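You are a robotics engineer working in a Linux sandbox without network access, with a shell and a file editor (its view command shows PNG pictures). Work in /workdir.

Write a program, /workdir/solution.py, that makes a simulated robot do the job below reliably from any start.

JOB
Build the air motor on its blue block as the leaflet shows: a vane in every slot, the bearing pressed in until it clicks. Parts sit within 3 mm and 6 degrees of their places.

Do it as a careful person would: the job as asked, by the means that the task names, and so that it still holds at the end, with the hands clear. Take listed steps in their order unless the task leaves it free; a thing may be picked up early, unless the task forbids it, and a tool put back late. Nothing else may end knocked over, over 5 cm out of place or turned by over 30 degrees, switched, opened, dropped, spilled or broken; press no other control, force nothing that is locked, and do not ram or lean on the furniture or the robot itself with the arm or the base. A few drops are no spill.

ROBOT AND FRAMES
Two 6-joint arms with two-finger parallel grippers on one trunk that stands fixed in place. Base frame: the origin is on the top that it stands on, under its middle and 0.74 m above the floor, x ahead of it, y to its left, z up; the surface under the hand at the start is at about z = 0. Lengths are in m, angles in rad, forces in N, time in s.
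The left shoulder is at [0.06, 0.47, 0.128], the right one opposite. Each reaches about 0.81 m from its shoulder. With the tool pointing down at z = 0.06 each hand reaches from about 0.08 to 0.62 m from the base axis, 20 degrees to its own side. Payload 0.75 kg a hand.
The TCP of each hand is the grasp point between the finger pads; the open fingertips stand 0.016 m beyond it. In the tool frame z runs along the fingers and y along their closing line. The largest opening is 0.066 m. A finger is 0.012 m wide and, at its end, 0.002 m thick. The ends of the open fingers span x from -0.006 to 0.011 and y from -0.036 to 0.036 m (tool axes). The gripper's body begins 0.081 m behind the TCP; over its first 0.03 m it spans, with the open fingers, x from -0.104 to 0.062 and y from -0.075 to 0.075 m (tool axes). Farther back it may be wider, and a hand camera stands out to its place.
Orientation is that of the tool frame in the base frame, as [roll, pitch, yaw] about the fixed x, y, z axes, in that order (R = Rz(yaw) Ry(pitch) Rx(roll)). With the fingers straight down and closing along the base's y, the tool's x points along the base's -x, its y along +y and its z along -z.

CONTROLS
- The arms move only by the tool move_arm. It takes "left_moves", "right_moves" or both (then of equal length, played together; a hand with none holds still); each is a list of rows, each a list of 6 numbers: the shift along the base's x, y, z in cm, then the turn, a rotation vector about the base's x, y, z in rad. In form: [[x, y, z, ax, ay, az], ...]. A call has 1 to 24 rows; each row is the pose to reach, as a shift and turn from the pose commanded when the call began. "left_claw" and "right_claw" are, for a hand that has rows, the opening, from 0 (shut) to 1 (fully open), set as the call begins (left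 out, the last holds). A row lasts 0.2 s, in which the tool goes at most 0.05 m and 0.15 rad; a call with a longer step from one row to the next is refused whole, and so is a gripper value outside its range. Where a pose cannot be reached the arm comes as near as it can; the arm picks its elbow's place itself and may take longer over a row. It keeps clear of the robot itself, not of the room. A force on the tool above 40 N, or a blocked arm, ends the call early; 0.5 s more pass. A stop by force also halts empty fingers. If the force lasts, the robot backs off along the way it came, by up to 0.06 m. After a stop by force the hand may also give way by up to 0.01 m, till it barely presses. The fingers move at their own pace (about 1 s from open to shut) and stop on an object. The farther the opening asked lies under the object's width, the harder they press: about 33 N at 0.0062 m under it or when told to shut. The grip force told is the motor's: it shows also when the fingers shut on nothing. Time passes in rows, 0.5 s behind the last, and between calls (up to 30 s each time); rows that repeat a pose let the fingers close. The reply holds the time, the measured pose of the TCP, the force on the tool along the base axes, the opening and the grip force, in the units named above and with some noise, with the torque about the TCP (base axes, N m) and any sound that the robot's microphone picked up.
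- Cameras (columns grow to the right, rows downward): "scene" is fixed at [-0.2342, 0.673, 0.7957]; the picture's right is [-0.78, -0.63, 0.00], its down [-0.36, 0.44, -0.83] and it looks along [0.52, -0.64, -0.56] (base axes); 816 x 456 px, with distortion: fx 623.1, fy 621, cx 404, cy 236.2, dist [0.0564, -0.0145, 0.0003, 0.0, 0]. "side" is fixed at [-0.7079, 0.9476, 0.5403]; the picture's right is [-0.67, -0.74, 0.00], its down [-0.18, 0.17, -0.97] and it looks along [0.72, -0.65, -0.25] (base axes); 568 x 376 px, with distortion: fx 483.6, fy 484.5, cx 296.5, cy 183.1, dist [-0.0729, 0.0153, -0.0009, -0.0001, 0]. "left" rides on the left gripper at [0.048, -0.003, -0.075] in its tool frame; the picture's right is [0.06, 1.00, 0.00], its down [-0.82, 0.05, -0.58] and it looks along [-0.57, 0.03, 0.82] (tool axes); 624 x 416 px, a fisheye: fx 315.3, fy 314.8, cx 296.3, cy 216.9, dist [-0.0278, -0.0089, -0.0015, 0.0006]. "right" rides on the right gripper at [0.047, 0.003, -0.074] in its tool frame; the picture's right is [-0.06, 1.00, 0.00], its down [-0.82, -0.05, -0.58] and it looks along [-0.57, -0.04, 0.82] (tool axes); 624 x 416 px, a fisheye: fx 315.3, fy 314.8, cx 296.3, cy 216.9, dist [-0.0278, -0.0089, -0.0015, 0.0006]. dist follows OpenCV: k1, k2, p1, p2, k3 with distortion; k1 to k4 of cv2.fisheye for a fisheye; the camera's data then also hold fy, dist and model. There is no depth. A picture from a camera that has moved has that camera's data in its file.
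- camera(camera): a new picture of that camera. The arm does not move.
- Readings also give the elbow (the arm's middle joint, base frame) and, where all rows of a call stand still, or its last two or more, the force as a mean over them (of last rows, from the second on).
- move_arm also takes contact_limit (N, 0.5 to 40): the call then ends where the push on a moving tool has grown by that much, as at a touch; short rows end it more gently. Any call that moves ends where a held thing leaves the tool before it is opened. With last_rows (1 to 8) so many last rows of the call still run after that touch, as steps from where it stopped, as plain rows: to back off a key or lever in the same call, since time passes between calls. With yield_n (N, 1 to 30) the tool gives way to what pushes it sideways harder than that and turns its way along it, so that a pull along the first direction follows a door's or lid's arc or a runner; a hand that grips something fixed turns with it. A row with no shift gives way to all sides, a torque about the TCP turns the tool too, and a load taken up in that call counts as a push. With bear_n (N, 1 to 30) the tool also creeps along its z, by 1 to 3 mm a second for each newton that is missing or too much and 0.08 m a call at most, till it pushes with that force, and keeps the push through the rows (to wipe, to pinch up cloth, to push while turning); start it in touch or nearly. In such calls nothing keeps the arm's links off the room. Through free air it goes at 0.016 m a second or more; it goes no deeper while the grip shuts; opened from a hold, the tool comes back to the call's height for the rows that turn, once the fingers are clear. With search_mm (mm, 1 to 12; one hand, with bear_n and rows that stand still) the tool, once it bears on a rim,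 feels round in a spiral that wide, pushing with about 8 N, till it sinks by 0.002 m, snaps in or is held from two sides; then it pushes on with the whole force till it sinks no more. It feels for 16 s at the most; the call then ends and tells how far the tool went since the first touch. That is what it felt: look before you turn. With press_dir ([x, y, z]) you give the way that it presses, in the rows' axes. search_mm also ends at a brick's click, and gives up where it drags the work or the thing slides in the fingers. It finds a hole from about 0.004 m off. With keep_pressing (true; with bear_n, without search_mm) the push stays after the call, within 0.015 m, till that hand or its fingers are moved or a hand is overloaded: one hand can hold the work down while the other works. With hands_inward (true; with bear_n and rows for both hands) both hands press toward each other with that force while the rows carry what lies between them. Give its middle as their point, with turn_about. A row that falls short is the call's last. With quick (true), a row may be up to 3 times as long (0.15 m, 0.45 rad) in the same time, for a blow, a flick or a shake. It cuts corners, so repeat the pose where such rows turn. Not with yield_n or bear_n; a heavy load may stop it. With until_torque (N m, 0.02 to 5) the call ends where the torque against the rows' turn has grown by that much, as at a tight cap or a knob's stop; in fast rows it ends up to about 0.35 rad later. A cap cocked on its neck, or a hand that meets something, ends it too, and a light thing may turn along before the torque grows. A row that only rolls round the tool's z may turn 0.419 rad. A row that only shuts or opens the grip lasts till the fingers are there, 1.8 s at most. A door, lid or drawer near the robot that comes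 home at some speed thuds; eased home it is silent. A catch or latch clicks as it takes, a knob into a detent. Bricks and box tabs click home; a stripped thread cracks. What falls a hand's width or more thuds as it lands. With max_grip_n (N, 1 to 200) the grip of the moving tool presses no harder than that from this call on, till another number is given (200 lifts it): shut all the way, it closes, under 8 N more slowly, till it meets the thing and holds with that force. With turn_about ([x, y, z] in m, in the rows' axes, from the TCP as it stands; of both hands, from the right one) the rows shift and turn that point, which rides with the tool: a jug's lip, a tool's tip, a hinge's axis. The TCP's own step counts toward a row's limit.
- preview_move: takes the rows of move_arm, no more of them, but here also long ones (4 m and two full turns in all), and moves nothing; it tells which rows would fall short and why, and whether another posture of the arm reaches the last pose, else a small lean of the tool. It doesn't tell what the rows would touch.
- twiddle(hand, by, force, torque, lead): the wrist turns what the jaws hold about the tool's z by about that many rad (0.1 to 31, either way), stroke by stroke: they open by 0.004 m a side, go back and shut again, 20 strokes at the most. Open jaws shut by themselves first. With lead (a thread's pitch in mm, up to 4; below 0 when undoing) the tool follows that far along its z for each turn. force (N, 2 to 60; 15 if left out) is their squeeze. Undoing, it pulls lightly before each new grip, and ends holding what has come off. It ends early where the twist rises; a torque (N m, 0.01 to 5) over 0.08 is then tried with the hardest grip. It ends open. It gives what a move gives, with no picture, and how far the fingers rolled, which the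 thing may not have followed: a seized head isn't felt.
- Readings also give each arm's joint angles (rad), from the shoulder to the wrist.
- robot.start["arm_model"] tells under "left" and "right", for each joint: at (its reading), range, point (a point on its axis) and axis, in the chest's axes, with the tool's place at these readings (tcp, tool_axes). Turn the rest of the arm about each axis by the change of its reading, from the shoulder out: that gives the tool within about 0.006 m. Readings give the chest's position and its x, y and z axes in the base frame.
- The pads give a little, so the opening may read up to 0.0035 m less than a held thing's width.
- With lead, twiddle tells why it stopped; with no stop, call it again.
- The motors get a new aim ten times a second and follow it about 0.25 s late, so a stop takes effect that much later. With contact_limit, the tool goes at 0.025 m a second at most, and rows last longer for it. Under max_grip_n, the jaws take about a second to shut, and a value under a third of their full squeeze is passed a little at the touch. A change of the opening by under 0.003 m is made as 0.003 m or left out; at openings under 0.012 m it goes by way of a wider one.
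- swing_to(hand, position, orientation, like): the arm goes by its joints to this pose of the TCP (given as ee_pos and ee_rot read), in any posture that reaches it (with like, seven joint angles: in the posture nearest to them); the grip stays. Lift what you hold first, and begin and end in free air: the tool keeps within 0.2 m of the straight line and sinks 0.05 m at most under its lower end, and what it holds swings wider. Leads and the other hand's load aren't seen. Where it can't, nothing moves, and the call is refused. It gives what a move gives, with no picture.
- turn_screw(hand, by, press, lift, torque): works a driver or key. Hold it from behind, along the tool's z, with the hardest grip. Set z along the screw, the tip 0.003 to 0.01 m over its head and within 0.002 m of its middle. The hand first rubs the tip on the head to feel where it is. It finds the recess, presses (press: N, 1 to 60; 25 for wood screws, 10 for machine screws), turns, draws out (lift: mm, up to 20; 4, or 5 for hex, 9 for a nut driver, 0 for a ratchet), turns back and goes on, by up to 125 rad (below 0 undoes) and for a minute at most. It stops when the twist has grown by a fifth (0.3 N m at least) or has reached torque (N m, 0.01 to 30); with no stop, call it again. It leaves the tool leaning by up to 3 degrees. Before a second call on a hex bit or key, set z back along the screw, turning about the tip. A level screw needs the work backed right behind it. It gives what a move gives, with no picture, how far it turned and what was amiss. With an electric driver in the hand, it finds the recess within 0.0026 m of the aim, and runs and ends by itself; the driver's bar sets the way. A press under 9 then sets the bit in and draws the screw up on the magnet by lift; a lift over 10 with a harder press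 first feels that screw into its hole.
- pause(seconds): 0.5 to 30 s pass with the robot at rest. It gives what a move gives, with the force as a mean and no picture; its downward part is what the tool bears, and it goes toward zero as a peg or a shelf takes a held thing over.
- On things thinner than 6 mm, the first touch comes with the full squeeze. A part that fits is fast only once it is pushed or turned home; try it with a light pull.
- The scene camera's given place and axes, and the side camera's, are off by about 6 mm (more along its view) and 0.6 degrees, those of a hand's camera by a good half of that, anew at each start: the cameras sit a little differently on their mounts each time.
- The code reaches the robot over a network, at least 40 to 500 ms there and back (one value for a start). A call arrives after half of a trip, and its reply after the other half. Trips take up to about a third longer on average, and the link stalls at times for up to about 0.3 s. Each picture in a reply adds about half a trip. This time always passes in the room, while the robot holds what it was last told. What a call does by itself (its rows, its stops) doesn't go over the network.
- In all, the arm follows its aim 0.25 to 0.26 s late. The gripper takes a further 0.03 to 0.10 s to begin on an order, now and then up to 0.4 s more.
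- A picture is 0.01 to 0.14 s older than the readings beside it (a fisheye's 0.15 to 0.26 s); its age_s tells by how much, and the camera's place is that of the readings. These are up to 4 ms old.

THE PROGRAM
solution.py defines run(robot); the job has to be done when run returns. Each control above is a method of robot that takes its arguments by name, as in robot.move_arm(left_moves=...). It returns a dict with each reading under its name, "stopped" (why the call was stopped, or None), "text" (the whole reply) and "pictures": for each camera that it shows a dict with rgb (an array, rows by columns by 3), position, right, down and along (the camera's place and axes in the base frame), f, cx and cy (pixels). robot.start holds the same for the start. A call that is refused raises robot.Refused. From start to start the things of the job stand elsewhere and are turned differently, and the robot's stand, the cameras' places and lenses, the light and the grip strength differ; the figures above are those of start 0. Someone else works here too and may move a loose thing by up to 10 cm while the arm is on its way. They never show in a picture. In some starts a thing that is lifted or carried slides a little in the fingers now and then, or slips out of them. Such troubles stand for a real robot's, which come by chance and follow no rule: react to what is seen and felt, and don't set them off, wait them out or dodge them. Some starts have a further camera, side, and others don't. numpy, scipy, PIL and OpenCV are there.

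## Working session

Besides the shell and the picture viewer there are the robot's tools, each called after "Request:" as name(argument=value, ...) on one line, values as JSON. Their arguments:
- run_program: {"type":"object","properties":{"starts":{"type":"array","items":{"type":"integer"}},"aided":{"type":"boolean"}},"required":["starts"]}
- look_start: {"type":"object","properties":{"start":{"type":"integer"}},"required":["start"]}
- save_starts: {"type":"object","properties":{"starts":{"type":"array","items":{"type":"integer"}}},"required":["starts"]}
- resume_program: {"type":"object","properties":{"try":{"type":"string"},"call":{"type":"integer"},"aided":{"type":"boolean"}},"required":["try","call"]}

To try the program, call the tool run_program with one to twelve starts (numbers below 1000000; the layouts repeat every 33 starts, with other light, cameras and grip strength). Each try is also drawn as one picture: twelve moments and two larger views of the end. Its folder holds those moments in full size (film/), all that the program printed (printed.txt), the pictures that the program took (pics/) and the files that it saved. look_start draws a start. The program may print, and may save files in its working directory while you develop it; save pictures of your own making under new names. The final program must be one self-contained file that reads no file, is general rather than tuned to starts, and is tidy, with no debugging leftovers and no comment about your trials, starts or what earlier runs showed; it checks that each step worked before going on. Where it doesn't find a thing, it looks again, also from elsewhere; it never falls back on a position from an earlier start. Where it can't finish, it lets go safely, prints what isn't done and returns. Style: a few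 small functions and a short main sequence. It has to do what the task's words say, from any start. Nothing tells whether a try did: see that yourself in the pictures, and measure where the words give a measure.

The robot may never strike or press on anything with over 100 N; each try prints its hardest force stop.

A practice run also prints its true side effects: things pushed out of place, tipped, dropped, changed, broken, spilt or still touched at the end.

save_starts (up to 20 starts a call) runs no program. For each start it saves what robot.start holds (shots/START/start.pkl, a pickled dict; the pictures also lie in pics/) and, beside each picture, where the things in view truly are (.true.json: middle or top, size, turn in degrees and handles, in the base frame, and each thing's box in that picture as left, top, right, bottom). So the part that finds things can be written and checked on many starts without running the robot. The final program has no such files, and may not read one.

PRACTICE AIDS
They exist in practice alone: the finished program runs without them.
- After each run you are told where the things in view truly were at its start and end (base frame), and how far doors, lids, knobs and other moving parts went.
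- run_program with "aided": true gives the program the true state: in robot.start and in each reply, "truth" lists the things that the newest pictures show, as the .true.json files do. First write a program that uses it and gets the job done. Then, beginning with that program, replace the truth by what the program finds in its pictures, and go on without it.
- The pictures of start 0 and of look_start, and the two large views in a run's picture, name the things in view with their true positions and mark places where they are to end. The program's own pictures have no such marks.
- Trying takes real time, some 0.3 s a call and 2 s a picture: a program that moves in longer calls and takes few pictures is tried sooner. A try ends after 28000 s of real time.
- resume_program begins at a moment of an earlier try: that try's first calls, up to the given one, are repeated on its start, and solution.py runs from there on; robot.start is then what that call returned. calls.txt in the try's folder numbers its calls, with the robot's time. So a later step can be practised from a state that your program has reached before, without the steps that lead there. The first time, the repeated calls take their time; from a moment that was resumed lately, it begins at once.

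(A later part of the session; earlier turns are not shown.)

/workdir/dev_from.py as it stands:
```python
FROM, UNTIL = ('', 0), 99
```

```bash
cd /workdir && ls && wc -l src/*.py solution.py && cat from.sh build.sh
```

```text
base.py
build.sh
cal.pkl
core.py
dbg.py
dev_from.py
dev_hooks.py
dev_run1.py
dev_run2.py
dev_run3.py
dev_run4.py
dev_x.py
from.sh
lay.py
lg.sh
lib.py
mont.py
old
ov.py
pics
plot.py
raw.py
runs
shots
solution.py
src
src_ctx4
src_ctx5
start0
sub.py
t10.py
t11.py
t12.py
t13.py
t14.py
t15.py
v
   107 src/a_geometry.py
   127 src/b_pictures.py
   252 src/c_outlines.py
   235 src/d_arm.py
   235 src/e_finding.py
   480 src/f_steps.py
  1575 solution.py
  3011 total
#!/bin/bash
# from.sh RUN STEP [UNTIL]: dev build that resumes from checkpoint sSTEP of RUN ('' 0 = from the beginning)
cd /workdir; echo "FROM, UNTIL = ('$1', $2), ${3:-99}" > dev_from.py; ./build.sh dev_hooks.py dev_from.py
if [ -n "$1" ]; then ls -d runs/$1*; grep -h "CHECKPOINT s$2 " runs/$1*/log.txt | sed 's/.*CHECK/CHECK/'; fi
#!/bin/bash
# build.sh [dev files...]: concatenates src/ (+ dev files) into solution.py; with no dev files, lines ending in #D are left out
cd /workdir
if [ $# -eq 0 ]; then cat src/*.py | grep -v '#D$' > solution.py; else cat src/*.py "$@" > solution.py; fi
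python -c "import ast;ast.parse(open('solution.py').read())"
```

```bash
cd /workdir && cat src/a_geometry.py src/b_pictures.py
```

```text
"""Builds the air motor on its blue block: cylinder and pin, rotor, six vanes, front plate, bearing."""
import re
from contextlib import suppress
from itertools import product

import cv2
import numpy as np
from scipy.linalg import block_diag
from scipy.spatial.transform import Rotation

MM = 1e-3
TURN = 2 * np.pi


class Trouble(Exception):
    """A step could not be finished."""


class Slid(Trouble):
    """The held part has moved far in the fingers."""


# ---------------------------------------------------------------- poses

def pose(shift=(0, 0, 0), turn=(0, 0, 0)):
    """Homogeneous matrix from a shift and a rotation vector."""
    T = np.eye(4)
    T[:3, :3] = cv2.Rodrigues(np.array(turn, float))[0]
    T[:3, 3] = shift
    return T


def flat(x, y, yaw, z=0.0):
    return pose((x, y, z), (0, 0, yaw))


def up(height):
    return pose((0, 0, height))


def spin(yaw):
    return pose(turn=(0, 0, yaw))


def inverse(T):
    U = np.eye(4)
    U[:3, :3] = T[:3, :3].T
    U[:3, 3] = -T[:3, 3] @ T[:3, :3]
    return U


def apply(T, points):
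    return np.asarray(points, float) @ T[:3, :3].T + T[:3, 3]


def turn_of(T):
    return Rotation.from_matrix(T[:3, :3]).as_rotvec()


def yaw_of(T):
    return np.arctan2(T[1, 0] - T[0, 1], T[0, 0] + T[1, 1])


def tilt_of(T):
    return np.arccos(np.clip(T[2, 2], -1, 1))


def bearing_of(vector):
    return np.arctan2(vector[1], vector[0])


def wrap(angle, period=TURN):
    return (angle + period / 2) % period - period / 2


def pointing_down(yaw, lean=0.0):
    """Tool orientation whose camera looks towards yaw; the fingers lean that way by lean."""
    return spin(yaw) @ pose(turn=(0, np.pi - lean, 0))


# ---------------------------------------------------------------- arm geometry

UPPER_ARM, FOREARM, HAND = np.array([0.06, 0, 0.3]), 0.3, 0.2
LOWEST = np.array([-3.0, -1.75, 0.25, -2.9, 0.2, -2.95])
HIGHEST = np.array([3.0, 1.19, 3.0, 2.9, 2.14, 2.95])


def tool_at(shoulder, q):
    """TCP pose for the six joint angles."""
    upper = pose(shoulder, (0, 0, q[0])) @ pose(turn=(0, q[1], 0))
    wrist = upper @ pose(UPPER_ARM, (0, q[2], 0)) @ pose((0, 0, FOREARM), (0, 0, q[3])) @ pose(turn=(0, q[4], 0))
    return wrist @ pose((0, 0, HAND), (0, 0, q[5]))


def joints_for(shoulder, T):
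    """Joint angles (elbow up) for a TCP pose; NaN where it is out of reach."""
    w = T[:3, 3] - HAND * T[:3, 2] - shoulder
    d, upper = np.linalg.norm(w), np.linalg.norm(UPPER_ARM)
    if not 0.02 < d < upper + FOREARM:
        return np.full(6, np.nan)
    waist, slope = bearing_of(w), np.arctan2(np.hypot(w[0], w[1]), w[2])
    lift = slope - np.arccos((upper ** 2 + d * d - FOREARM ** 2) / (2 * upper * d)) - np.arctan2(*UPPER_ARM[::2])
    fore = slope + np.arccos((FOREARM ** 2 + d * d - upper ** 2) / (2 * FOREARM * d))
    M = (spin(waist) @ pose(turn=(0, fore, 0))).T @ T
    return np.array([waist, lift, fore - lift, bearing_of(M[:, 2]), tilt_of(M), np.arctan2(M[2, 1], -M[2, 0])])


# ---------------------------------------------------------------- pictures

class Picture:
    def __init__(self, data):
        self.rgb = np.asarray(data['rgb']).astype(np.float32)
        self.eye = pose(data['position'])
        self.eye[:3, :3] = Rotation.from_matrix(np.array([data[k] for k in ('right', 'down', 'along')]).T).as_matrix()
        self.focal = np.array([data['f'], data.get('fy', data['f'])])
        self.middle = np.array([data['cx'], data['cy']])
        self.dist = np.append(data.get('dist', []), np.zeros(5))
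        self.fisheye = data.get('model') == 'fisheye'
        self.mask = np.zeros(self.rgb.shape[:2], np.float32)
        self.mask[3:-3, 3:-3] = 1
        if self.fisheye:
            v, u = np.indices(self.mask.shape)
            self.mask[np.hypot(u - self.middle[0], v - self.middle[1]) > self.focal[0]] = 0

    def pixels(self, X):
        """Pixels of points given in the camera's frame."""
        k = self.dist
        if self.fisheye:
            r = np.hypot(X[..., 0], X[..., 1]) + 1e-12
            t = np.minimum(np.arctan2(r, X[..., 2]), 1.4)
            gain = t * np.polyval([k[3], k[2], k[1], k[0], 1], t * t) / r
            return X[..., :2] * gain[..., None] * self.focal + self.middle
        xy = np.clip(X[..., :2] / np.maximum(X[..., 2:], 1e-3), -1.2, 1.2)
        gain = np.polyval([k[4], k[1], k[0], 1], np.sum(xy * xy, -1))
        return xy * gain[..., None] * self.focal + self.middle

    def sample(self, image, uv):
        uv = uv.astype(np.float32)
        return cv2.remap(image, uv[..., 0], uv[..., 1], cv2.INTER_LINEAR, borderMode=cv2.BORDER_CONSTANT)

    def cover(self, X):
        """Masks the picture from a finger's outline down to the lower edge."""
        uv = self.pixels(X)
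        polygon = np.vstack([uv, [uv[-1, 0], 999], [uv[0, 0], 999]]).round().astype(np.int32)
        cv2.fillPoly(self.mask, [polygon], 0)
        cv2.polylines(self.mask, [polygon], False, 0, 5)

    def blank(self, points):
        """Masks the part of the picture that these points of the room span."""
        uv = self.pixels(apply(inverse(self.eye), points)).round().astype(np.int32)
        cv2.fillConvexPoly(self.mask, cv2.convexHull(uv), 0)

    def edges(self, outline, reach):
        """The strongest fitting edge within reach pixels across each point of an outline in the camera's frame."""
        uv = self.pixels(outline[:, :3])
        along = self.pixels(outline[:, :3] + 1e-4 * outline[:, 3:6]) - uv
        along /= np.linalg.norm(along, axis=-1, keepdims=True) + 1e-12
        normal = along[:, ::-1] * [-1, 1]
        steps = np.arange(-reach - 2.5, reach + 2.51, 0.5)
        grid = uv[:, None] + steps[:, None] * normal[:, None]
        profile = sum(self.sample(self.rgb, grid + k * along[:, None]) for k in (-1, 0, 1)) / 3
        kernel = np.arange(-2, 2.1, 0.5)
        kernel = -kernel * np.exp(-kernel ** 2)
        fall = np.lib.stride_tricks.sliding_window_view(profile, 9, axis=1) @ (2 * kernel / np.abs(kernel).sum())
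        free = self.sample(self.mask, grid[:, 4:-4]) > 0.99
        strength, steps = contrast(fall, outline[:, None, 6:]), steps[4:-4]
        a, b, c = strength[:, :-2], strength[:, 1:-1], strength[:, 2:]
        peaks = np.sqrt(np.maximum(b - 3, 0)) * (b >= a) * (b > c) * free[:, 1:-1]
        best = np.arange(len(uv)), np.argmax(peaks * np.exp(-0.5 * (steps[1:-1] / reach) ** 2), 1)
        a, b, c = a[best], b[best], c[best]
        offset = steps[best[1] + 1] + 0.25 * np.clip((a - c) / np.minimum(a - 2 * b + c, -1e-6), -1, 1)
        return uv + offset[:, None] * normal, normal, free[:, len(steps) // 2], peaks[best] > 0


def contrast(fall, colours):
    """How far a colour falls: along the given weights, or in any way where these are zero."""
    grey = fall.mean(-1)
    anyway = np.sqrt(grey ** 2 + 2 * np.sum((fall - grey[..., None]) ** 2, -1))
    return np.where(np.any(colours != 0, -1), np.sum(fall * colours, -1), anyway)


def hidden(points, eye, drum):
    """Which points an upright drum (radius, low, high in mm) hides from the eye."""
    radius, low, high = (np.array(drum) + [-0.4, 0.4, -0.4]) * MM
    ray = eye - points
    first, last = np.clip(np.sort((np.array([[low], [high]]) - points[:, 2]) / (ray[:, 2] + 1e-12), 0), 0, 1)
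    nearest = np.clip(-np.sum(points[:, :2] * ray[:, :2], 1) / (np.sum(ray[:, :2] ** 2, 1) + 1e-12), first, last)
    return (first < last) & (np.linalg.norm(points[:, :2] + nearest[:, None] * ray[:, :2], axis=1) < radius)


def visible_outlines(things, frames):
    """Each thing's outline in its own frame, without what the things hide of it."""
    outlines = []
    for thing, frame in zip(things, frames):
        outline = thing.outline(inverse(frame)[:3, 3] / MM)
        for other, back in zip(things, map(inverse, frames)):
            if other is not thing:
                outline = outline[apply(back @ frame, outline[:, :3])[:, 2] > other.deck * MM]
            for drum in other.drums:
                outline = outline[~hidden(apply(back @ frame, outline[:, :3]), back[:3, 3], drum)]
        outlines.append(outline)
    return outlines


def adjust(picture, things, frames, cov, reaches):
    """Fits x, with prior covariance cov, so that the things' outlines at frames(x) lie on the picture's edges.

    Each outline may also look a little thicker or thinner than it is.
    Returns x, its covariance, and for each thing how many outline points are in view and how many fit.
    """
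    n, count = len(cov), len(things)
    root, z = np.linalg.cholesky(cov) @ np.eye(n, n + count), np.zeros(n + count)
    for reach in reaches:
        outlines = visible_outlines(things, frames(root @ z))
        owner = np.repeat(np.arange(count), [len(outline) for outline in outlines])
        found, normal, seen, ok = picture.edges(np.vstack(list(map(placed, frames(root @ z), outlines))), reach)

        def misses(y):
            points = np.vstack([apply(T, outline[:, :3]) for T, outline in zip(frames(root @ y), outlines)])
            return np.sum((picture.pixels(points) - found) * normal, 1) + 0.25 * y[n + owner]

        before = misses(z)
        J = np.stack([(misses(z + d) - before) / 1e-3 for d in 1e-3 * np.eye(len(z))], 1)
        step = np.zeros(len(z))
        for scale in reach / np.array([2, 3, 4, 4]):
            weight = (seen & ok) / (1 + ((before + J @ step) / scale) ** 2) ** 2 / scale ** 2
            H = (J.T * weight) @ J + np.eye(len(z))
            step = -np.linalg.solve(H, (J.T * weight) @ before + z)
        z = z + step
    fits = seen & ok & (np.abs(misses(z)) < 1)
    counts = [(int(seen[owner == k].sum()), int(fits[owner == k].sum())) for k in range(count)]
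    return root @ z, root @ np.linalg.inv(H) @ root.T, counts
```

```bash
cd /workdir && cat src/c_outlines.py src/d_arm.py
```

```text
# ---------------------------------------------------------------- outlines (sizes in mm)

ANY, BRIGHT = np.zeros(3), np.ones(3) / 3
BLUE, RED, BRASS, BROWN = np.array([[-1, 0, 1], [1, -0.5, -0.5], [0.8, 0, -1], [1, -1.4, 0]])
STEEL = np.array([0, 0, 1.0])
ROTOR_DRUMS = ((19.3, 12, 56), (6, 0, 82))
LAID = pose((-0.0415, 0, 0.02), (0, np.pi / 2, 0))


def curve(points, tangents, colour):
    """Outline rows: point, tangent, and the colour that falls from the tangent's left to its right."""
    return np.hstack([points * MM, np.broadcast_to(tangents, points.shape), np.broadcast_to(colour, points.shape)])


def arc(middle, radius, colour, n, start=0.0, end=TURN):
    a = start + (end - start) * (np.arange(n) + 0.5) / n
    out = np.stack([np.cos(a), np.sin(a), 0 * a], 1)
    return curve(np.array(middle) + radius * out, np.cross([0, 0, 1], out), colour)


def line(a, b, colour, n):
    a, b = np.array(a, float), np.array(b, float)
    return curve(a + (b - a) * (np.arange(n)[:, None] + 0.5) / n, (b - a) / np.linalg.norm(b - a), colour)


def oblong(x, y, z, colour, spacing):
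    corners = np.array([(x, -y, z), (x, y, z), (-x, y, z), (-x, -y, z), (x, -y, z)])
    return np.vstack([line(a, b, colour, max(1, int(np.linalg.norm(b - a) / spacing)))
                      for a, b in zip(corners, corners[1:])])


def flanks(eye, radius, low, high, colour, n, foot=0):
    """The two lines where an eye sees the side of an upright round bar end, and foot points of its lower rim."""
    half = np.arccos(min(radius / (np.hypot(eye[0], eye[1]) + 1e-9), 1))
    ends = bearing_of(eye) + np.array([-half, half])
    (x0, x1), (y0, y1) = radius * np.cos(ends), radius * np.sin(ends)
    rows = np.vstack([line((x1, y1, low), (x1, y1, high), colour, n), line((x0, y0, high), (x0, y0, low), colour, n),
                      arc((0, 0, low), radius, colour, foot, *ends)])
    return rows if half > 0.3 else rows[:0]


def box_rim(eye, half, colour, spacing):
    """The rim of a box that stands on the origin, as an eye sees it."""
    half, middle = np.array(half), np.array([0, 0, half[2]])
    faces = np.vstack([np.eye(3), -np.eye(3)])
    facing = faces @ (eye - middle) > np.tile(half, 2)
    rows = []
    for front in faces[facing]:
        for back in faces[~facing]:
            along, centre = np.cross(front, back) * half, middle + (front + back) * half
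            if along.any():
                rows.append(line(centre - along, centre + along, colour, max(int(2 * np.abs(along).max() / spacing), 6)))
    return np.vstack(rows)


def placed(T, outline):
    return np.hstack([apply(T, outline[:, :3]), outline[:, 3:6] @ T[:3, :3].T, outline[:, 6:]])


def block_outline(eye):
    return np.vstack([oblong(60, 55, 34, BLUE, 5), arc((0, 0, 31.55), 28.66, [1, 0, 0], 50),
                      arc((0, 0, 31.55), 6.3, -BRIGHT, 16), arc((0, 24.7, 31.55), 2.17, -BRIGHT, 10)])


def cylinder_outline(eye):
    return np.vstack([arc((0, 0, 45), 29, ANY, 50), arc((0, -2.95, 45), 23.5, ANY, 40),
                      arc((0, 24.7, 45), 2.22, -BRIGHT, 12), flanks(eye, 29, 0, 45, ANY, 8, 16)])


def rotor_face(rim):
    sector = np.vstack([line((8.7, 2.2, 56), (18.4, 2.2, 56), BRIGHT, 4), line((18.4, -2.2, 56), (8.7, -2.2, 56), BRIGHT, 4),
                        arc((0, 0, 56), 19.35, rim, 5, 0.2, TURN / 6 - 0.2)])
    return np.vstack([placed(spin(k * TURN / 6), sector) for k in range(6)])


def rotor_outline(eye):
    return np.vstack([rotor_face(ANY), arc((0, 0, 83), 4.9, ANY, 14), flanks(eye, 6, 59, 80, ANY, 6),
                      flanks(eye, 19.6, 12.3, 55, ANY, 6, 20)])


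def lying_rotor_outline(eye):
    eye = apply(inverse(LAID), eye * MM) / MM
    near = bearing_of(eye)
    outline = np.vstack([flanks(eye, 19.8, 14, 54, ANY, 7), flanks(eye, 6, 60, 81, ANY, 9),
                         *[arc((0, 0, z), radius, ANY, n, near - 1.3, near + 1.3)
                           for z, radius, n in ((12.3, 19.7, 15), (55.8, 19.7, 15), (82.7, 5.2, 6))]])
    for drum in ROTOR_DRUMS:
        outline = outline[~hidden(outline[:, :3], eye * MM, drum)]
    return placed(LAID, outline)


def lying_rotor_pattern():
    shaft, body = placed(flat(0.028, 0, 0), oblong(13.5, 5.5, 22, BLUE, 2.5)), placed(flat(-0.0075, 0, 0), oblong(22, 17, 30, BLUE, 4))
    return [shaft[shaft[:, 0] > 0.015], body[(body[:, 0] < 0.014) | (np.abs(body[:, 1]) > 0.007)]]


def plate_outline(eye):
    return np.vstack([arc((0, 0, 12), 28.75, STEEL, 50), arc((0, 0, 12), 14.9, -BRIGHT, 30),
                      arc((0, 24.75, 12), 2.45, -BRIGHT, 12)])


def bearing_outline(eye):
    return np.vstack([arc((0, 0, 8), 11.5, RED, 36), arc((0, 0, 8), 8.23, -RED, 26), arc((0, 0, 8), 6.42, ANY, 16)])


def pin_outline(eye):
    near, far = bearing_of(eye), bearing_of(-eye)
    return np.vstack([arc((0, 0, 0.2), 1.6, ANY, 7, near - 1, near + 1), flanks(eye, 2, 1, 20, ANY, 7),
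                      arc((0, 0, 68), 1.6, BRASS, 7, far - 1, far + 1), flanks(eye, 2, 21, 67, BRASS, 17)])


def vane_outline(eye):
    return box_rim(eye, (5.5, 1.5, 22), BROWN, 2.2)


def pin_stand_outline(eye):
    return np.vstack([oblong(65, 32, 19, -BLUE, 5), arc((-30, 0, 19), 6.4, -BRIGHT, 16)])


def vane_holder_outline(eye):
    return oblong(112, 23, 18, -BLUE, 5)


def finger_edges(opening, sign):
    """Corners along one finger's silhouette in the hand camera, in the tool frame."""
    corners = np.array([(-31.9, 8.5, -69.4), (-16.64, 4.21, -27.05), (-1.36, -0.08, 15.27), (8.56, 0.33, 16.43),
                        (14.77, 15.39, -15.99), (21, 30.5, -48.4)])
    return (corners + [0, opening / MM / 2, 0]) * [1, sign, 1]


def fingers_outline(opening):
    return np.vstack([line(*finger_edges(opening, sign)[k:k + 2], sign * BRIGHT, n)
                      for sign in (1, -1) for k, n in ((1, 16), (2, 6), (3, 16))])


def leaflet_outline(eye):
    return np.vstack([line((-210, -96 + 153 * k, 262 * k), (210, -96 + 153 * k, 262 * k), ANY, 22) for k in np.linspace(0, 1, 16)])


# ---------------------------------------------------------------- the things

TIPS = pose((0.0036, 0, 0.012))
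LYING = np.array([1, 1, 0.1, 1, 1, 20]) * MM
SLIDING = np.array([1.2, 0.3, 2.5, 15, 70, 25]) * MM
STANDING = np.array([0.4, 0.4, 0.3, 30, 30, 0]) * MM


class Thing:
    """Something seen by its outline. Its pose counts from its parent: the table (None), a hand or another thing.

    drums are its solid round parts (radius, low, high), and deck hides what sticks in it below that height.
    pattern holds the level edges to search for, at the given turns and step. mark is a dark spot that tells how
    it is turned, among the multiples of the mark's last number. size is a part's width between the fingers,
    its height, the height at which it is held and the opening to take it with. fallen is how it looks lying on its side.
    """

    def __init__(self, name, outline, drums=(), deck=-np.inf, pattern=(), turns=(0,), step=0.002, mark=None, size=(0, 0, 0, 0)):
        self.name, self.outline, self.drums, self.deck = name, outline, drums, deck
        self.pattern, self.turns, self.step, self.mark, self.fallen = pattern, turns, step, mark, None
        self.width, self.height, self.hold, self.opening = np.array(size) * MM
        self.put(None, None, np.zeros(6))

    def put(self, parent, at, spread):
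        self.parent, self.at, self.cov = parent, at, np.diag(np.square(spread) + 1e-12)
        self.seen, self.fitting, self.found = 0, 0, False
        return self

    def doubt(self, share):
        self.cov = self.cov + np.diag(np.square(share * (SLIDING if self.held else LYING)))

    def shifted(self, x):
        """Held things slide and turn about the fingertips, others about their own origin."""
        change = pose(x[:3], x[3:])
        return TIPS @ change @ inverse(TIPS) @ self.at if self.held else self.at @ change

    @property
    def held(self):
        return isinstance(self.parent, Arm)

    @property
    def lying(self):
        return self.fallen is not None and self.parent is self.fallen

    @property
    def base(self):
        """The thing that stands on the table and carries this one."""
        return self.parent.base if isinstance(self.parent, Thing) else self

    @property
    def known(self):
        return self.base.at is not None

    @property
    def pose(self):
        return self.at if self.parent is None else self.parent.pose @ self.at

    @property
    def points(self):
        rims = [arc((0, 0, z), radius, ANY, 16) for radius, low, high in self.drums for z in (high, (low + high) / 2)]
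        return apply(self.pose, np.vstack([self.outline(np.array([200, 100, 300])), *rims])[:, :3])

    @property
    def share(self):
        return self.fitting / (self.seen + 4)


class Bench:
    """The two arms and what is known of the things on the table."""

    def __init__(self, robot):
        self.robot, self.arms = robot, [Arm(robot, side, self) for side in ('right', 'left')]
        self.leaflet = Thing('leaflet', leaflet_outline, turns=np.arange(-2, -1.15, 0.02), step=0.005, pattern=[
            line((-210, -96, 2), (210, -96, 2), STEEL, 30), line((210, 57, 262), (-210, 57, 262), STEEL, 30)])
        self.block = Thing('block', block_outline, deck=33, turns=np.arange(0, np.pi, 0.06), step=0.003,
                           pattern=[oblong(60, 55, 34, BLUE, 8), arc((0, 0, 32), 29, -BLUE, 30)],
                           mark=(0, 24.7, 31.5, np.pi / 2), size=(120, 34, 0, 0))
        self.holder = Thing('vane holder', vane_holder_outline, deck=19, turns=np.arange(0, np.pi, 0.04), step=0.003,
                            pattern=[oblong(112, 23, 18, -BLUE, 7)])
        self.stand = Thing('pin stand', pin_stand_outline, deck=20, turns=np.arange(0, np.pi, 0.06), step=0.003,
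                           pattern=[oblong(65, 32, 19, -BLUE, 7)], mark=(-30, 0, 19, np.pi))
        self.cylinder = Thing('cylinder', cylinder_outline, [(29, 0, 45)], turns=np.arange(8) * TURN / 8, pattern=[
            arc((0, 0, 45), 29, -BRIGHT, 30), arc((0, 0, 0), 29, -BRIGHT, 30), arc((0, 0, 45), 29, BLUE, 24),
            arc((0, -3, 45), 23.5, -BLUE, 24)], mark=(0, 24.7, 45, 0.01), size=(58, 45, 30, 66))
        self.plate = Thing('front plate', plate_outline, [(28.7, 0, 12)], step=0.0015, pattern=[
            arc((0, 0, 12), 29, BLUE, 40), arc((0, 0, 12), 29, BRIGHT, 30), arc((0, 0, 6), 6.5, -BRIGHT, 12)],
            mark=(0, 24.7, 12, 0.01), size=(57.5, 12, 6.5, 66))
        self.rotor = Thing('rotor', rotor_outline, ROTOR_DRUMS, turns=np.arange(8) * TURN / 48, step=0.0015,
                           pattern=[rotor_face(STEEL), arc((0, 0, 56), 19.5, BLUE, 24)], size=(12, 83, 70, 34))
        self.rotor.fallen = Thing('lying rotor', lying_rotor_outline, pattern=lying_rotor_pattern(), turns=np.arange(0, TURN, 0.15))
        self.bearing = Thing('bearing', bearing_outline, [(13.8, 0, 8)], step=0.0012, size=(28, 8, 6, 46),
                             pattern=[arc((0, 0, 8), 11.8, RED, 30), arc((0, 0, 8), 7.8, -RED, 20)])
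        self.loose = [self.block, self.holder, self.stand, self.cylinder, self.plate, self.rotor, self.bearing]
        self.pin = Thing('pin', pin_outline, [(2, 0, 68)], size=(4, 68, 27, 24))
        self.pin.put(self.stand, pose((0.038, 0, 0.005)), STANDING * 1.5)
        self.vanes = [Thing('vane', vane_outline, size=(3, 44, 36, 20)).put(
            self.holder, flat(0.036 * (k - 2.5), 0, np.pi / 2, 0.006), STANDING + 2 * LYING * [0.2, 0.2, 0, 0, 0, 1]) for k in range(6)]
        self.things, self.stack = [self.leaflet, *self.loose, self.pin, *self.vanes], [self.block]

    @property
    def carried(self):
        return [thing for thing in self.things if thing.held]

    def nearest(self, point):
        """The arm that carries something, or else the one nearest to a point."""
        return min([part.parent for part in self.carried] or self.arms, key=lambda arm: np.linalg.norm(arm.shoulder - point))

    def obstacles(self, *but):
        """Points on the camera pole and on all known things that are not in a hand."""
        pole = [arc((0, 0, z), 46 if z < 60 else 22, ANY, 12)[:, :3] for z in range(20, 700, 20)]
        return np.vstack(pole + [thing.points for thing in self.things if thing.known and not thing.held and thing not in but])


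# ---------------------------------------------------------------- the arms

WIDE, NEAR, FINE = (30, 20, 12, 8, 4, 2.5, 2.5), (10, 6, 4, 2.5, 2.5), (5, 3, 2.5)
OPEN = 0.066
FRICTION = np.array([3, 15, 10, 3, 5, 5]) * 1e-3
GENTLY = np.array([0.3, 0.7, 0.7, 0.3, 0.7, 0.3])


BODY = np.array([[(-109, -80, -150), (67, 80, -76)], [(-40, -40, -240), (40, 40, -150)], [(30, -25, -76), (67, 25, -62)]]) * MM


def gap_to_hand(points, shut, opened):
    """The least distance of points in the tool frame from the gripper, with fingers that move between two openings."""
    points = np.column_stack([points[:, 0], np.abs(points[:, 1]), points[:, 2]])
    rise = np.clip(0.016 - points[:, 2:], 0, 0.08)
    finger = ([-0.0014, shut / 2, -0.076] + rise * [-0.36, 0, 0], [0.0086, opened / 2 + 0.002, 0.016] + rise * [0.19, 0.45, 0])
    return min(np.linalg.norm(points - np.clip(points, *box), axis=1).min(initial=0.05) for box in (finger, *BODY))


def rows_between(a, b):
    """How many rows it takes from one posture to another at an easy pace."""
    poses = [tool_at(np.zeros(3), q) for q in np.linspace(a, b, 5)]
    steps = [inverse(T) @ U for T, U in zip(poses, poses[1:])]
    return 1 + int(4 * max(max(np.linalg.norm(step[:3, 3]) / 0.036, np.linalg.norm(turn_of(step)) / 0.13) for step in steps))


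class Arm:
    """One arm with its camera. It learns how the true hand differs from the readings and from the commands."""

    def __init__(self, robot, side, bench):
        self.robot, self.side, self.bench, self.reply = robot, side, bench, robot.start
        self.shoulder = np.add(robot.start['chest position'], robot.start['arm_model'][side]['point'][1])
        self.command = self.reading
        self.mount = inverse(self.reading) @ Picture(robot.start['pictures'][side]).eye
        self.errors, self.slack = np.zeros(14), np.zeros(6)
        self.lag, self.way = np.array([0, -2, 14, 0, 0, 0]) * 1e-3, np.zeros(6)
        self.aim, self.usual_lag, self.parked = self.joints, self.lag, False

    @property
    def reading(self):
        T = pose(self.reply[self.side + '_ee_pos'])
        T[:3, :3] = Rotation.from_euler('xyz', self.reply[self.side + '_ee_rot']).as_matrix()
        return T

    @property
    def joints(self):
        return joints_for(self.shoulder, self.reading)

    @property
    def opening(self):
        return self.reply[self.side + '_gripper_width']

    @property
    def push(self):
        return self.reply[self.side + '_ft_force'][2]

    @property
    def pose(self):
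        return self.hand_at(self.joints + self.slack, self.errors)

    def hand_at(self, q, errors):
        """True hand pose for joint readings; errors are six joint offsets, two sags and the camera's seat."""
        sag = [0, errors[6] * np.sin(q[1] + 0.2), errors[7] * np.sin(q[1] + q[2]), 0, 0, 0]
        return tool_at(self.shoulder, q + errors[:6] + sag)

    def readings_for(self, T):
        q = joints_for(self.shoulder, T)
        return q - self.errors[:6] - [0, self.errors[6] * np.sin(q[1] + 0.2), self.errors[7] * np.sin(q[1] + q[2]), 0, 0, 0]

    def eye_at(self, hand, errors):
        return hand @ self.mount @ pose(errors[8:11], errors[11:14])

    # seeing

    def picture(self, fingers_hidden=True):
        picture = Picture(self.robot.camera(camera=self.side)['pictures'][self.side])
        picture.eye = self.eye_at(self.pose, self.errors)
        for sign in (1, -1) if fingers_hidden else ():
            corners = finger_edges(self.opening, sign) + np.outer([2, 2, 1, 0, 0, 0], [0, sign, 0])
            rim = np.vstack([line(a, b, ANY, 8) for a, b in zip(corners, corners[1:])])[:, :3]
            picture.cover(apply(inverse(picture.eye) @ self.pose, rim))
        return picture

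    def frames(self, things, errors, slack, shifts):
        """The things in the camera's frame, for a guess at all that is unknown."""
        world = {self: self.hand_at(self.joints + slack, errors)}
        for thing, shift in zip(things, np.reshape(shifts, (-1, 6))):
            base = np.eye(4) if thing.parent is None else world[thing.parent] if thing.parent in world else thing.parent.pose
            world[thing] = base @ thing.shifted(shift)
        camera = inverse(self.eye_at(world[self], errors))
        return [camera @ world[thing] for thing in things]

    def fit(self, picture, things, reaches):
        cov = block_diag(np.eye(6) * 0.002 ** 2, *[thing.cov for thing in things])
        x, cov, counts = adjust(picture, things, lambda x: self.frames(things, self.errors, self.slack + x[:6], x[6:]), cov, reaches)
        for thing, count in zip(things, counts):
            thing.seen, thing.fitting = count
            thing.found = thing.fitting >= max(0.45 * thing.seen - 4, 4 * thing.held) and np.sum(counts, 0)[1] >= 20
        return x, cov

    def look(self, picture, things, reaches=FINE):
        """Measures the things (parents first) and the hand's own slack in one picture, if all that stand fit."""
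        x, cov = self.fit(picture, things, reaches)
        if not all(thing.found or thing.held for thing in things):
            return False
        self.slack = self.slack + x[:6]
        picture.eye = self.eye_at(self.pose, self.errors)
        for k, thing in enumerate(things):
            own = slice(6 + 6 * k, 12 + 6 * k)
            thing.at, thing.cov = thing.shifted(x[own]), cov[own, own]
        return True

    # moving

    def send(self, poses, **options):
        """Plays poses as rows; where the robot had its own say, the command is taken up again from the readings."""
        rows = [[*(100 * (T[:3, 3] - self.command[:3, 3])), *turn_of(T @ inverse(self.command))] for T in poses]
        try:
            self.reply = self.robot.move_arm(**{self.side + '_moves': np.array(rows).tolist()}, **options)
        except self.robot.Refused as refusal:
            raise Trouble(f'a move was refused: {refusal}')
        self.command = poses[-1]
        if self.reply['stopped'] or 'bear_n' in options:
            self.aim = self.joints
            self.command = tool_at(self.shoulder, self.aim + self.way * FRICTION - self.lag)
        return not self.reply['stopped']

    def follow(self, waypoints, **options):
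        """Goes through joint readings; each joint is commanded ahead by as much as its friction holds it back."""
        if np.isnan(waypoints).any():
            raise Trouble('a place is out of reach')
        poses, q, rest = [], joints_for(self.shoulder, self.command), self.aim
        for self.aim in waypoints:
            turning = np.abs(self.aim - rest) > 0.002
            self.way, rest = np.where(turning, np.sign(self.aim - rest), self.way), np.where(turning, self.aim, rest)
            goal = np.clip(self.aim + self.way * FRICTION - self.lag, LOWEST, HIGHEST)
            n = rows_between(q, goal)
            poses += [tool_at(self.shoulder, q + (goal - q) * k / n) for k in range(1, n + 1)]
            q = goal
        return all(self.send(poses[k:k + 24], **options) for k in range(0, len(poses), 24))

    def learn(self, gain=1.0):
        """Takes what the joints have fallen short of their aim as the lag to expect."""
        short = np.clip(self.lag + gain * (self.joints + self.slack - self.aim), -0.07, 0.07) - self.lag
        self.aim, self.lag = self.aim + short, self.lag + short

    def grip(self, opening):
        self.send([self.command] * 2, **{self.side + '_claw': float(np.clip(opening / OPEN, 0, 1))})

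    def holds(self, part):
        return max(part.width - 0.003, 0.0009) < self.opening < part.width + 0.002

    def rise(self, height):
        self.learn(GENTLY)
        self.follow([self.over(self.pose, step) for step in np.linspace(0, height, 2 + int(height / 0.007))[1:]])

    def over(self, T, height):
        """Joint readings for a pose raised straight up, or from the shoulder where the arm would be too stretched."""
        q = self.readings_for(up(height) @ T)
        return q if q[2] > 0.7 else self.above(self.readings_for(T), T[2, 3] + height)

    def above(self, q, height):
        """The same posture, raised from the shoulder till the TCP is at least that high."""
        for _ in range(3):
            tcp = self.hand_at(q, self.errors)[:3, 3]
            q = q - [0, max(height - tcp[2], 0) / max(np.linalg.norm(tcp - self.shoulder), 0.2), 0, 0, 0, 0]
        return q

    def way_down(self, T, height):
        """Joint readings that end at T with every joint last turning its usual way, so that friction repeats."""
        way = [self.over(T, height * share) for share in (1, 1, 1, 0.9, 0.6, 0.3, 0)]
        return np.array(way) - np.outer([0, 1, 0.4, 0, 0, 0, 0], [0.009, 0, 0, 0.01, 0, 0.012])

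    def clearance(self, q, obstacles, openings=(0, OPEN)):
        """The least distance of the hand and forearm from the obstacles, the table and the arm's own base."""
        hand = self.hand_at(q, self.errors)
        points = apply(inverse(hand), obstacles)
        points = points[np.all(np.abs(points + [0.02, 0, 0.1]) < [0.14, 0.13, 0.17], 1)]
        elbow = apply(pose(self.shoulder, (0, 0, q[0])) @ pose(turn=(0, q[1], 0)), UPPER_ARM)
        forearm = apply(hand, [0, 0, -HAND]) - elbow
        along = np.clip((obstacles - elbow) @ forearm / FOREARM ** 2, 0, 1)
        lowest = hand[2, 3] + np.min(BODY[0] * hand[2, :3], axis=0).sum()
        beside = np.linalg.norm(elbow + along[:, None] * forearm - obstacles, axis=1).min() - 0.04
        rails = apply(hand, [(0, 0.075, -0.09), (0, -0.075, -0.09)]) - self.shoulder
        own_base = np.maximum(np.hypot(rails[:, 0], rails[:, 1]) - 0.13, rails[:, 2] - 0.025).min()
        return min(gap_to_hand(points, *openings), lowest, beside, own_base)

    def drawn_in(self, q):
        return np.array([q[0], -0.35, 1.95, 0, 1.55, q[5]])

    def route(self, goal):
        """The lowest way to a posture that keeps clear, swung round at full reach or with the hand drawn in."""
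        obstacles, routes = self.bench.obstacles(), []
        for height in (0.2, 0.26, 0.33):
            for corners in ([self.aim, goal], [self.aim, self.drawn_in(self.aim), self.drawn_in(goal), goal]):
                way = [self.above(q, height) for a, b in zip(corners, corners[1:])
                       for q in np.linspace(a, b, 2 + rows_between(self.above(a, height), self.above(b, height)))]
                room = min(self.clearance(q, obstacles) for q in way)
                if room > 0.035:
                    return way
                routes.append((room, way))
        return max(routes, key=lambda route: route[0])[1]

    def travel(self, T):
        """Goes over everything and comes down to T; the other arm makes way."""
        for other in self.bench.arms:
            if other is not self:
                other.park()
        way = self.way_down(T, 0.025)
        if np.isnan(way).any():
            raise Trouble('a place is out of reach')
        near = np.linalg.norm(self.pose[:2, 3] - T[:2, 3]) < 0.02 and np.abs(way[0] - self.aim)[3:].max() < 0.3
        self.slack, self.lag, self.parked = np.zeros(6), self.usual_lag, False
        if not self.follow([*([] if near else self.route(way[0])), *way]):
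            raise Trouble('the arm met something on its way')
        self.learn()
        self.usual_lag = self.lag

    def park(self):
        if not self.parked:
            goal = np.array([0.45 * np.sign(self.shoulder[1]), -0.5, 1.7, 0, 1.9, 0])
            self.parked = self.follow([*self.route(goal), goal])

    def approach(self, T):
        self.follow(self.way_down(T, 0.018))

    def straight(self, T, step=0.004, **options):
        """Moves in a straight line from where the hand is aimed to T."""
        start = self.hand_at(self.aim, self.errors)
        shift, turn = T[:3, 3] - start[:3, 3], turn_of(inverse(start) @ T)
        n = 1 + int(max(np.linalg.norm(shift) / step, np.linalg.norm(turn) / (8 * step)))
        return self.follow([self.readings_for(pose(shift * s) @ start @ pose(turn=turn * s))
                            for s in np.arange(1, n + 1) / n], **options)
```

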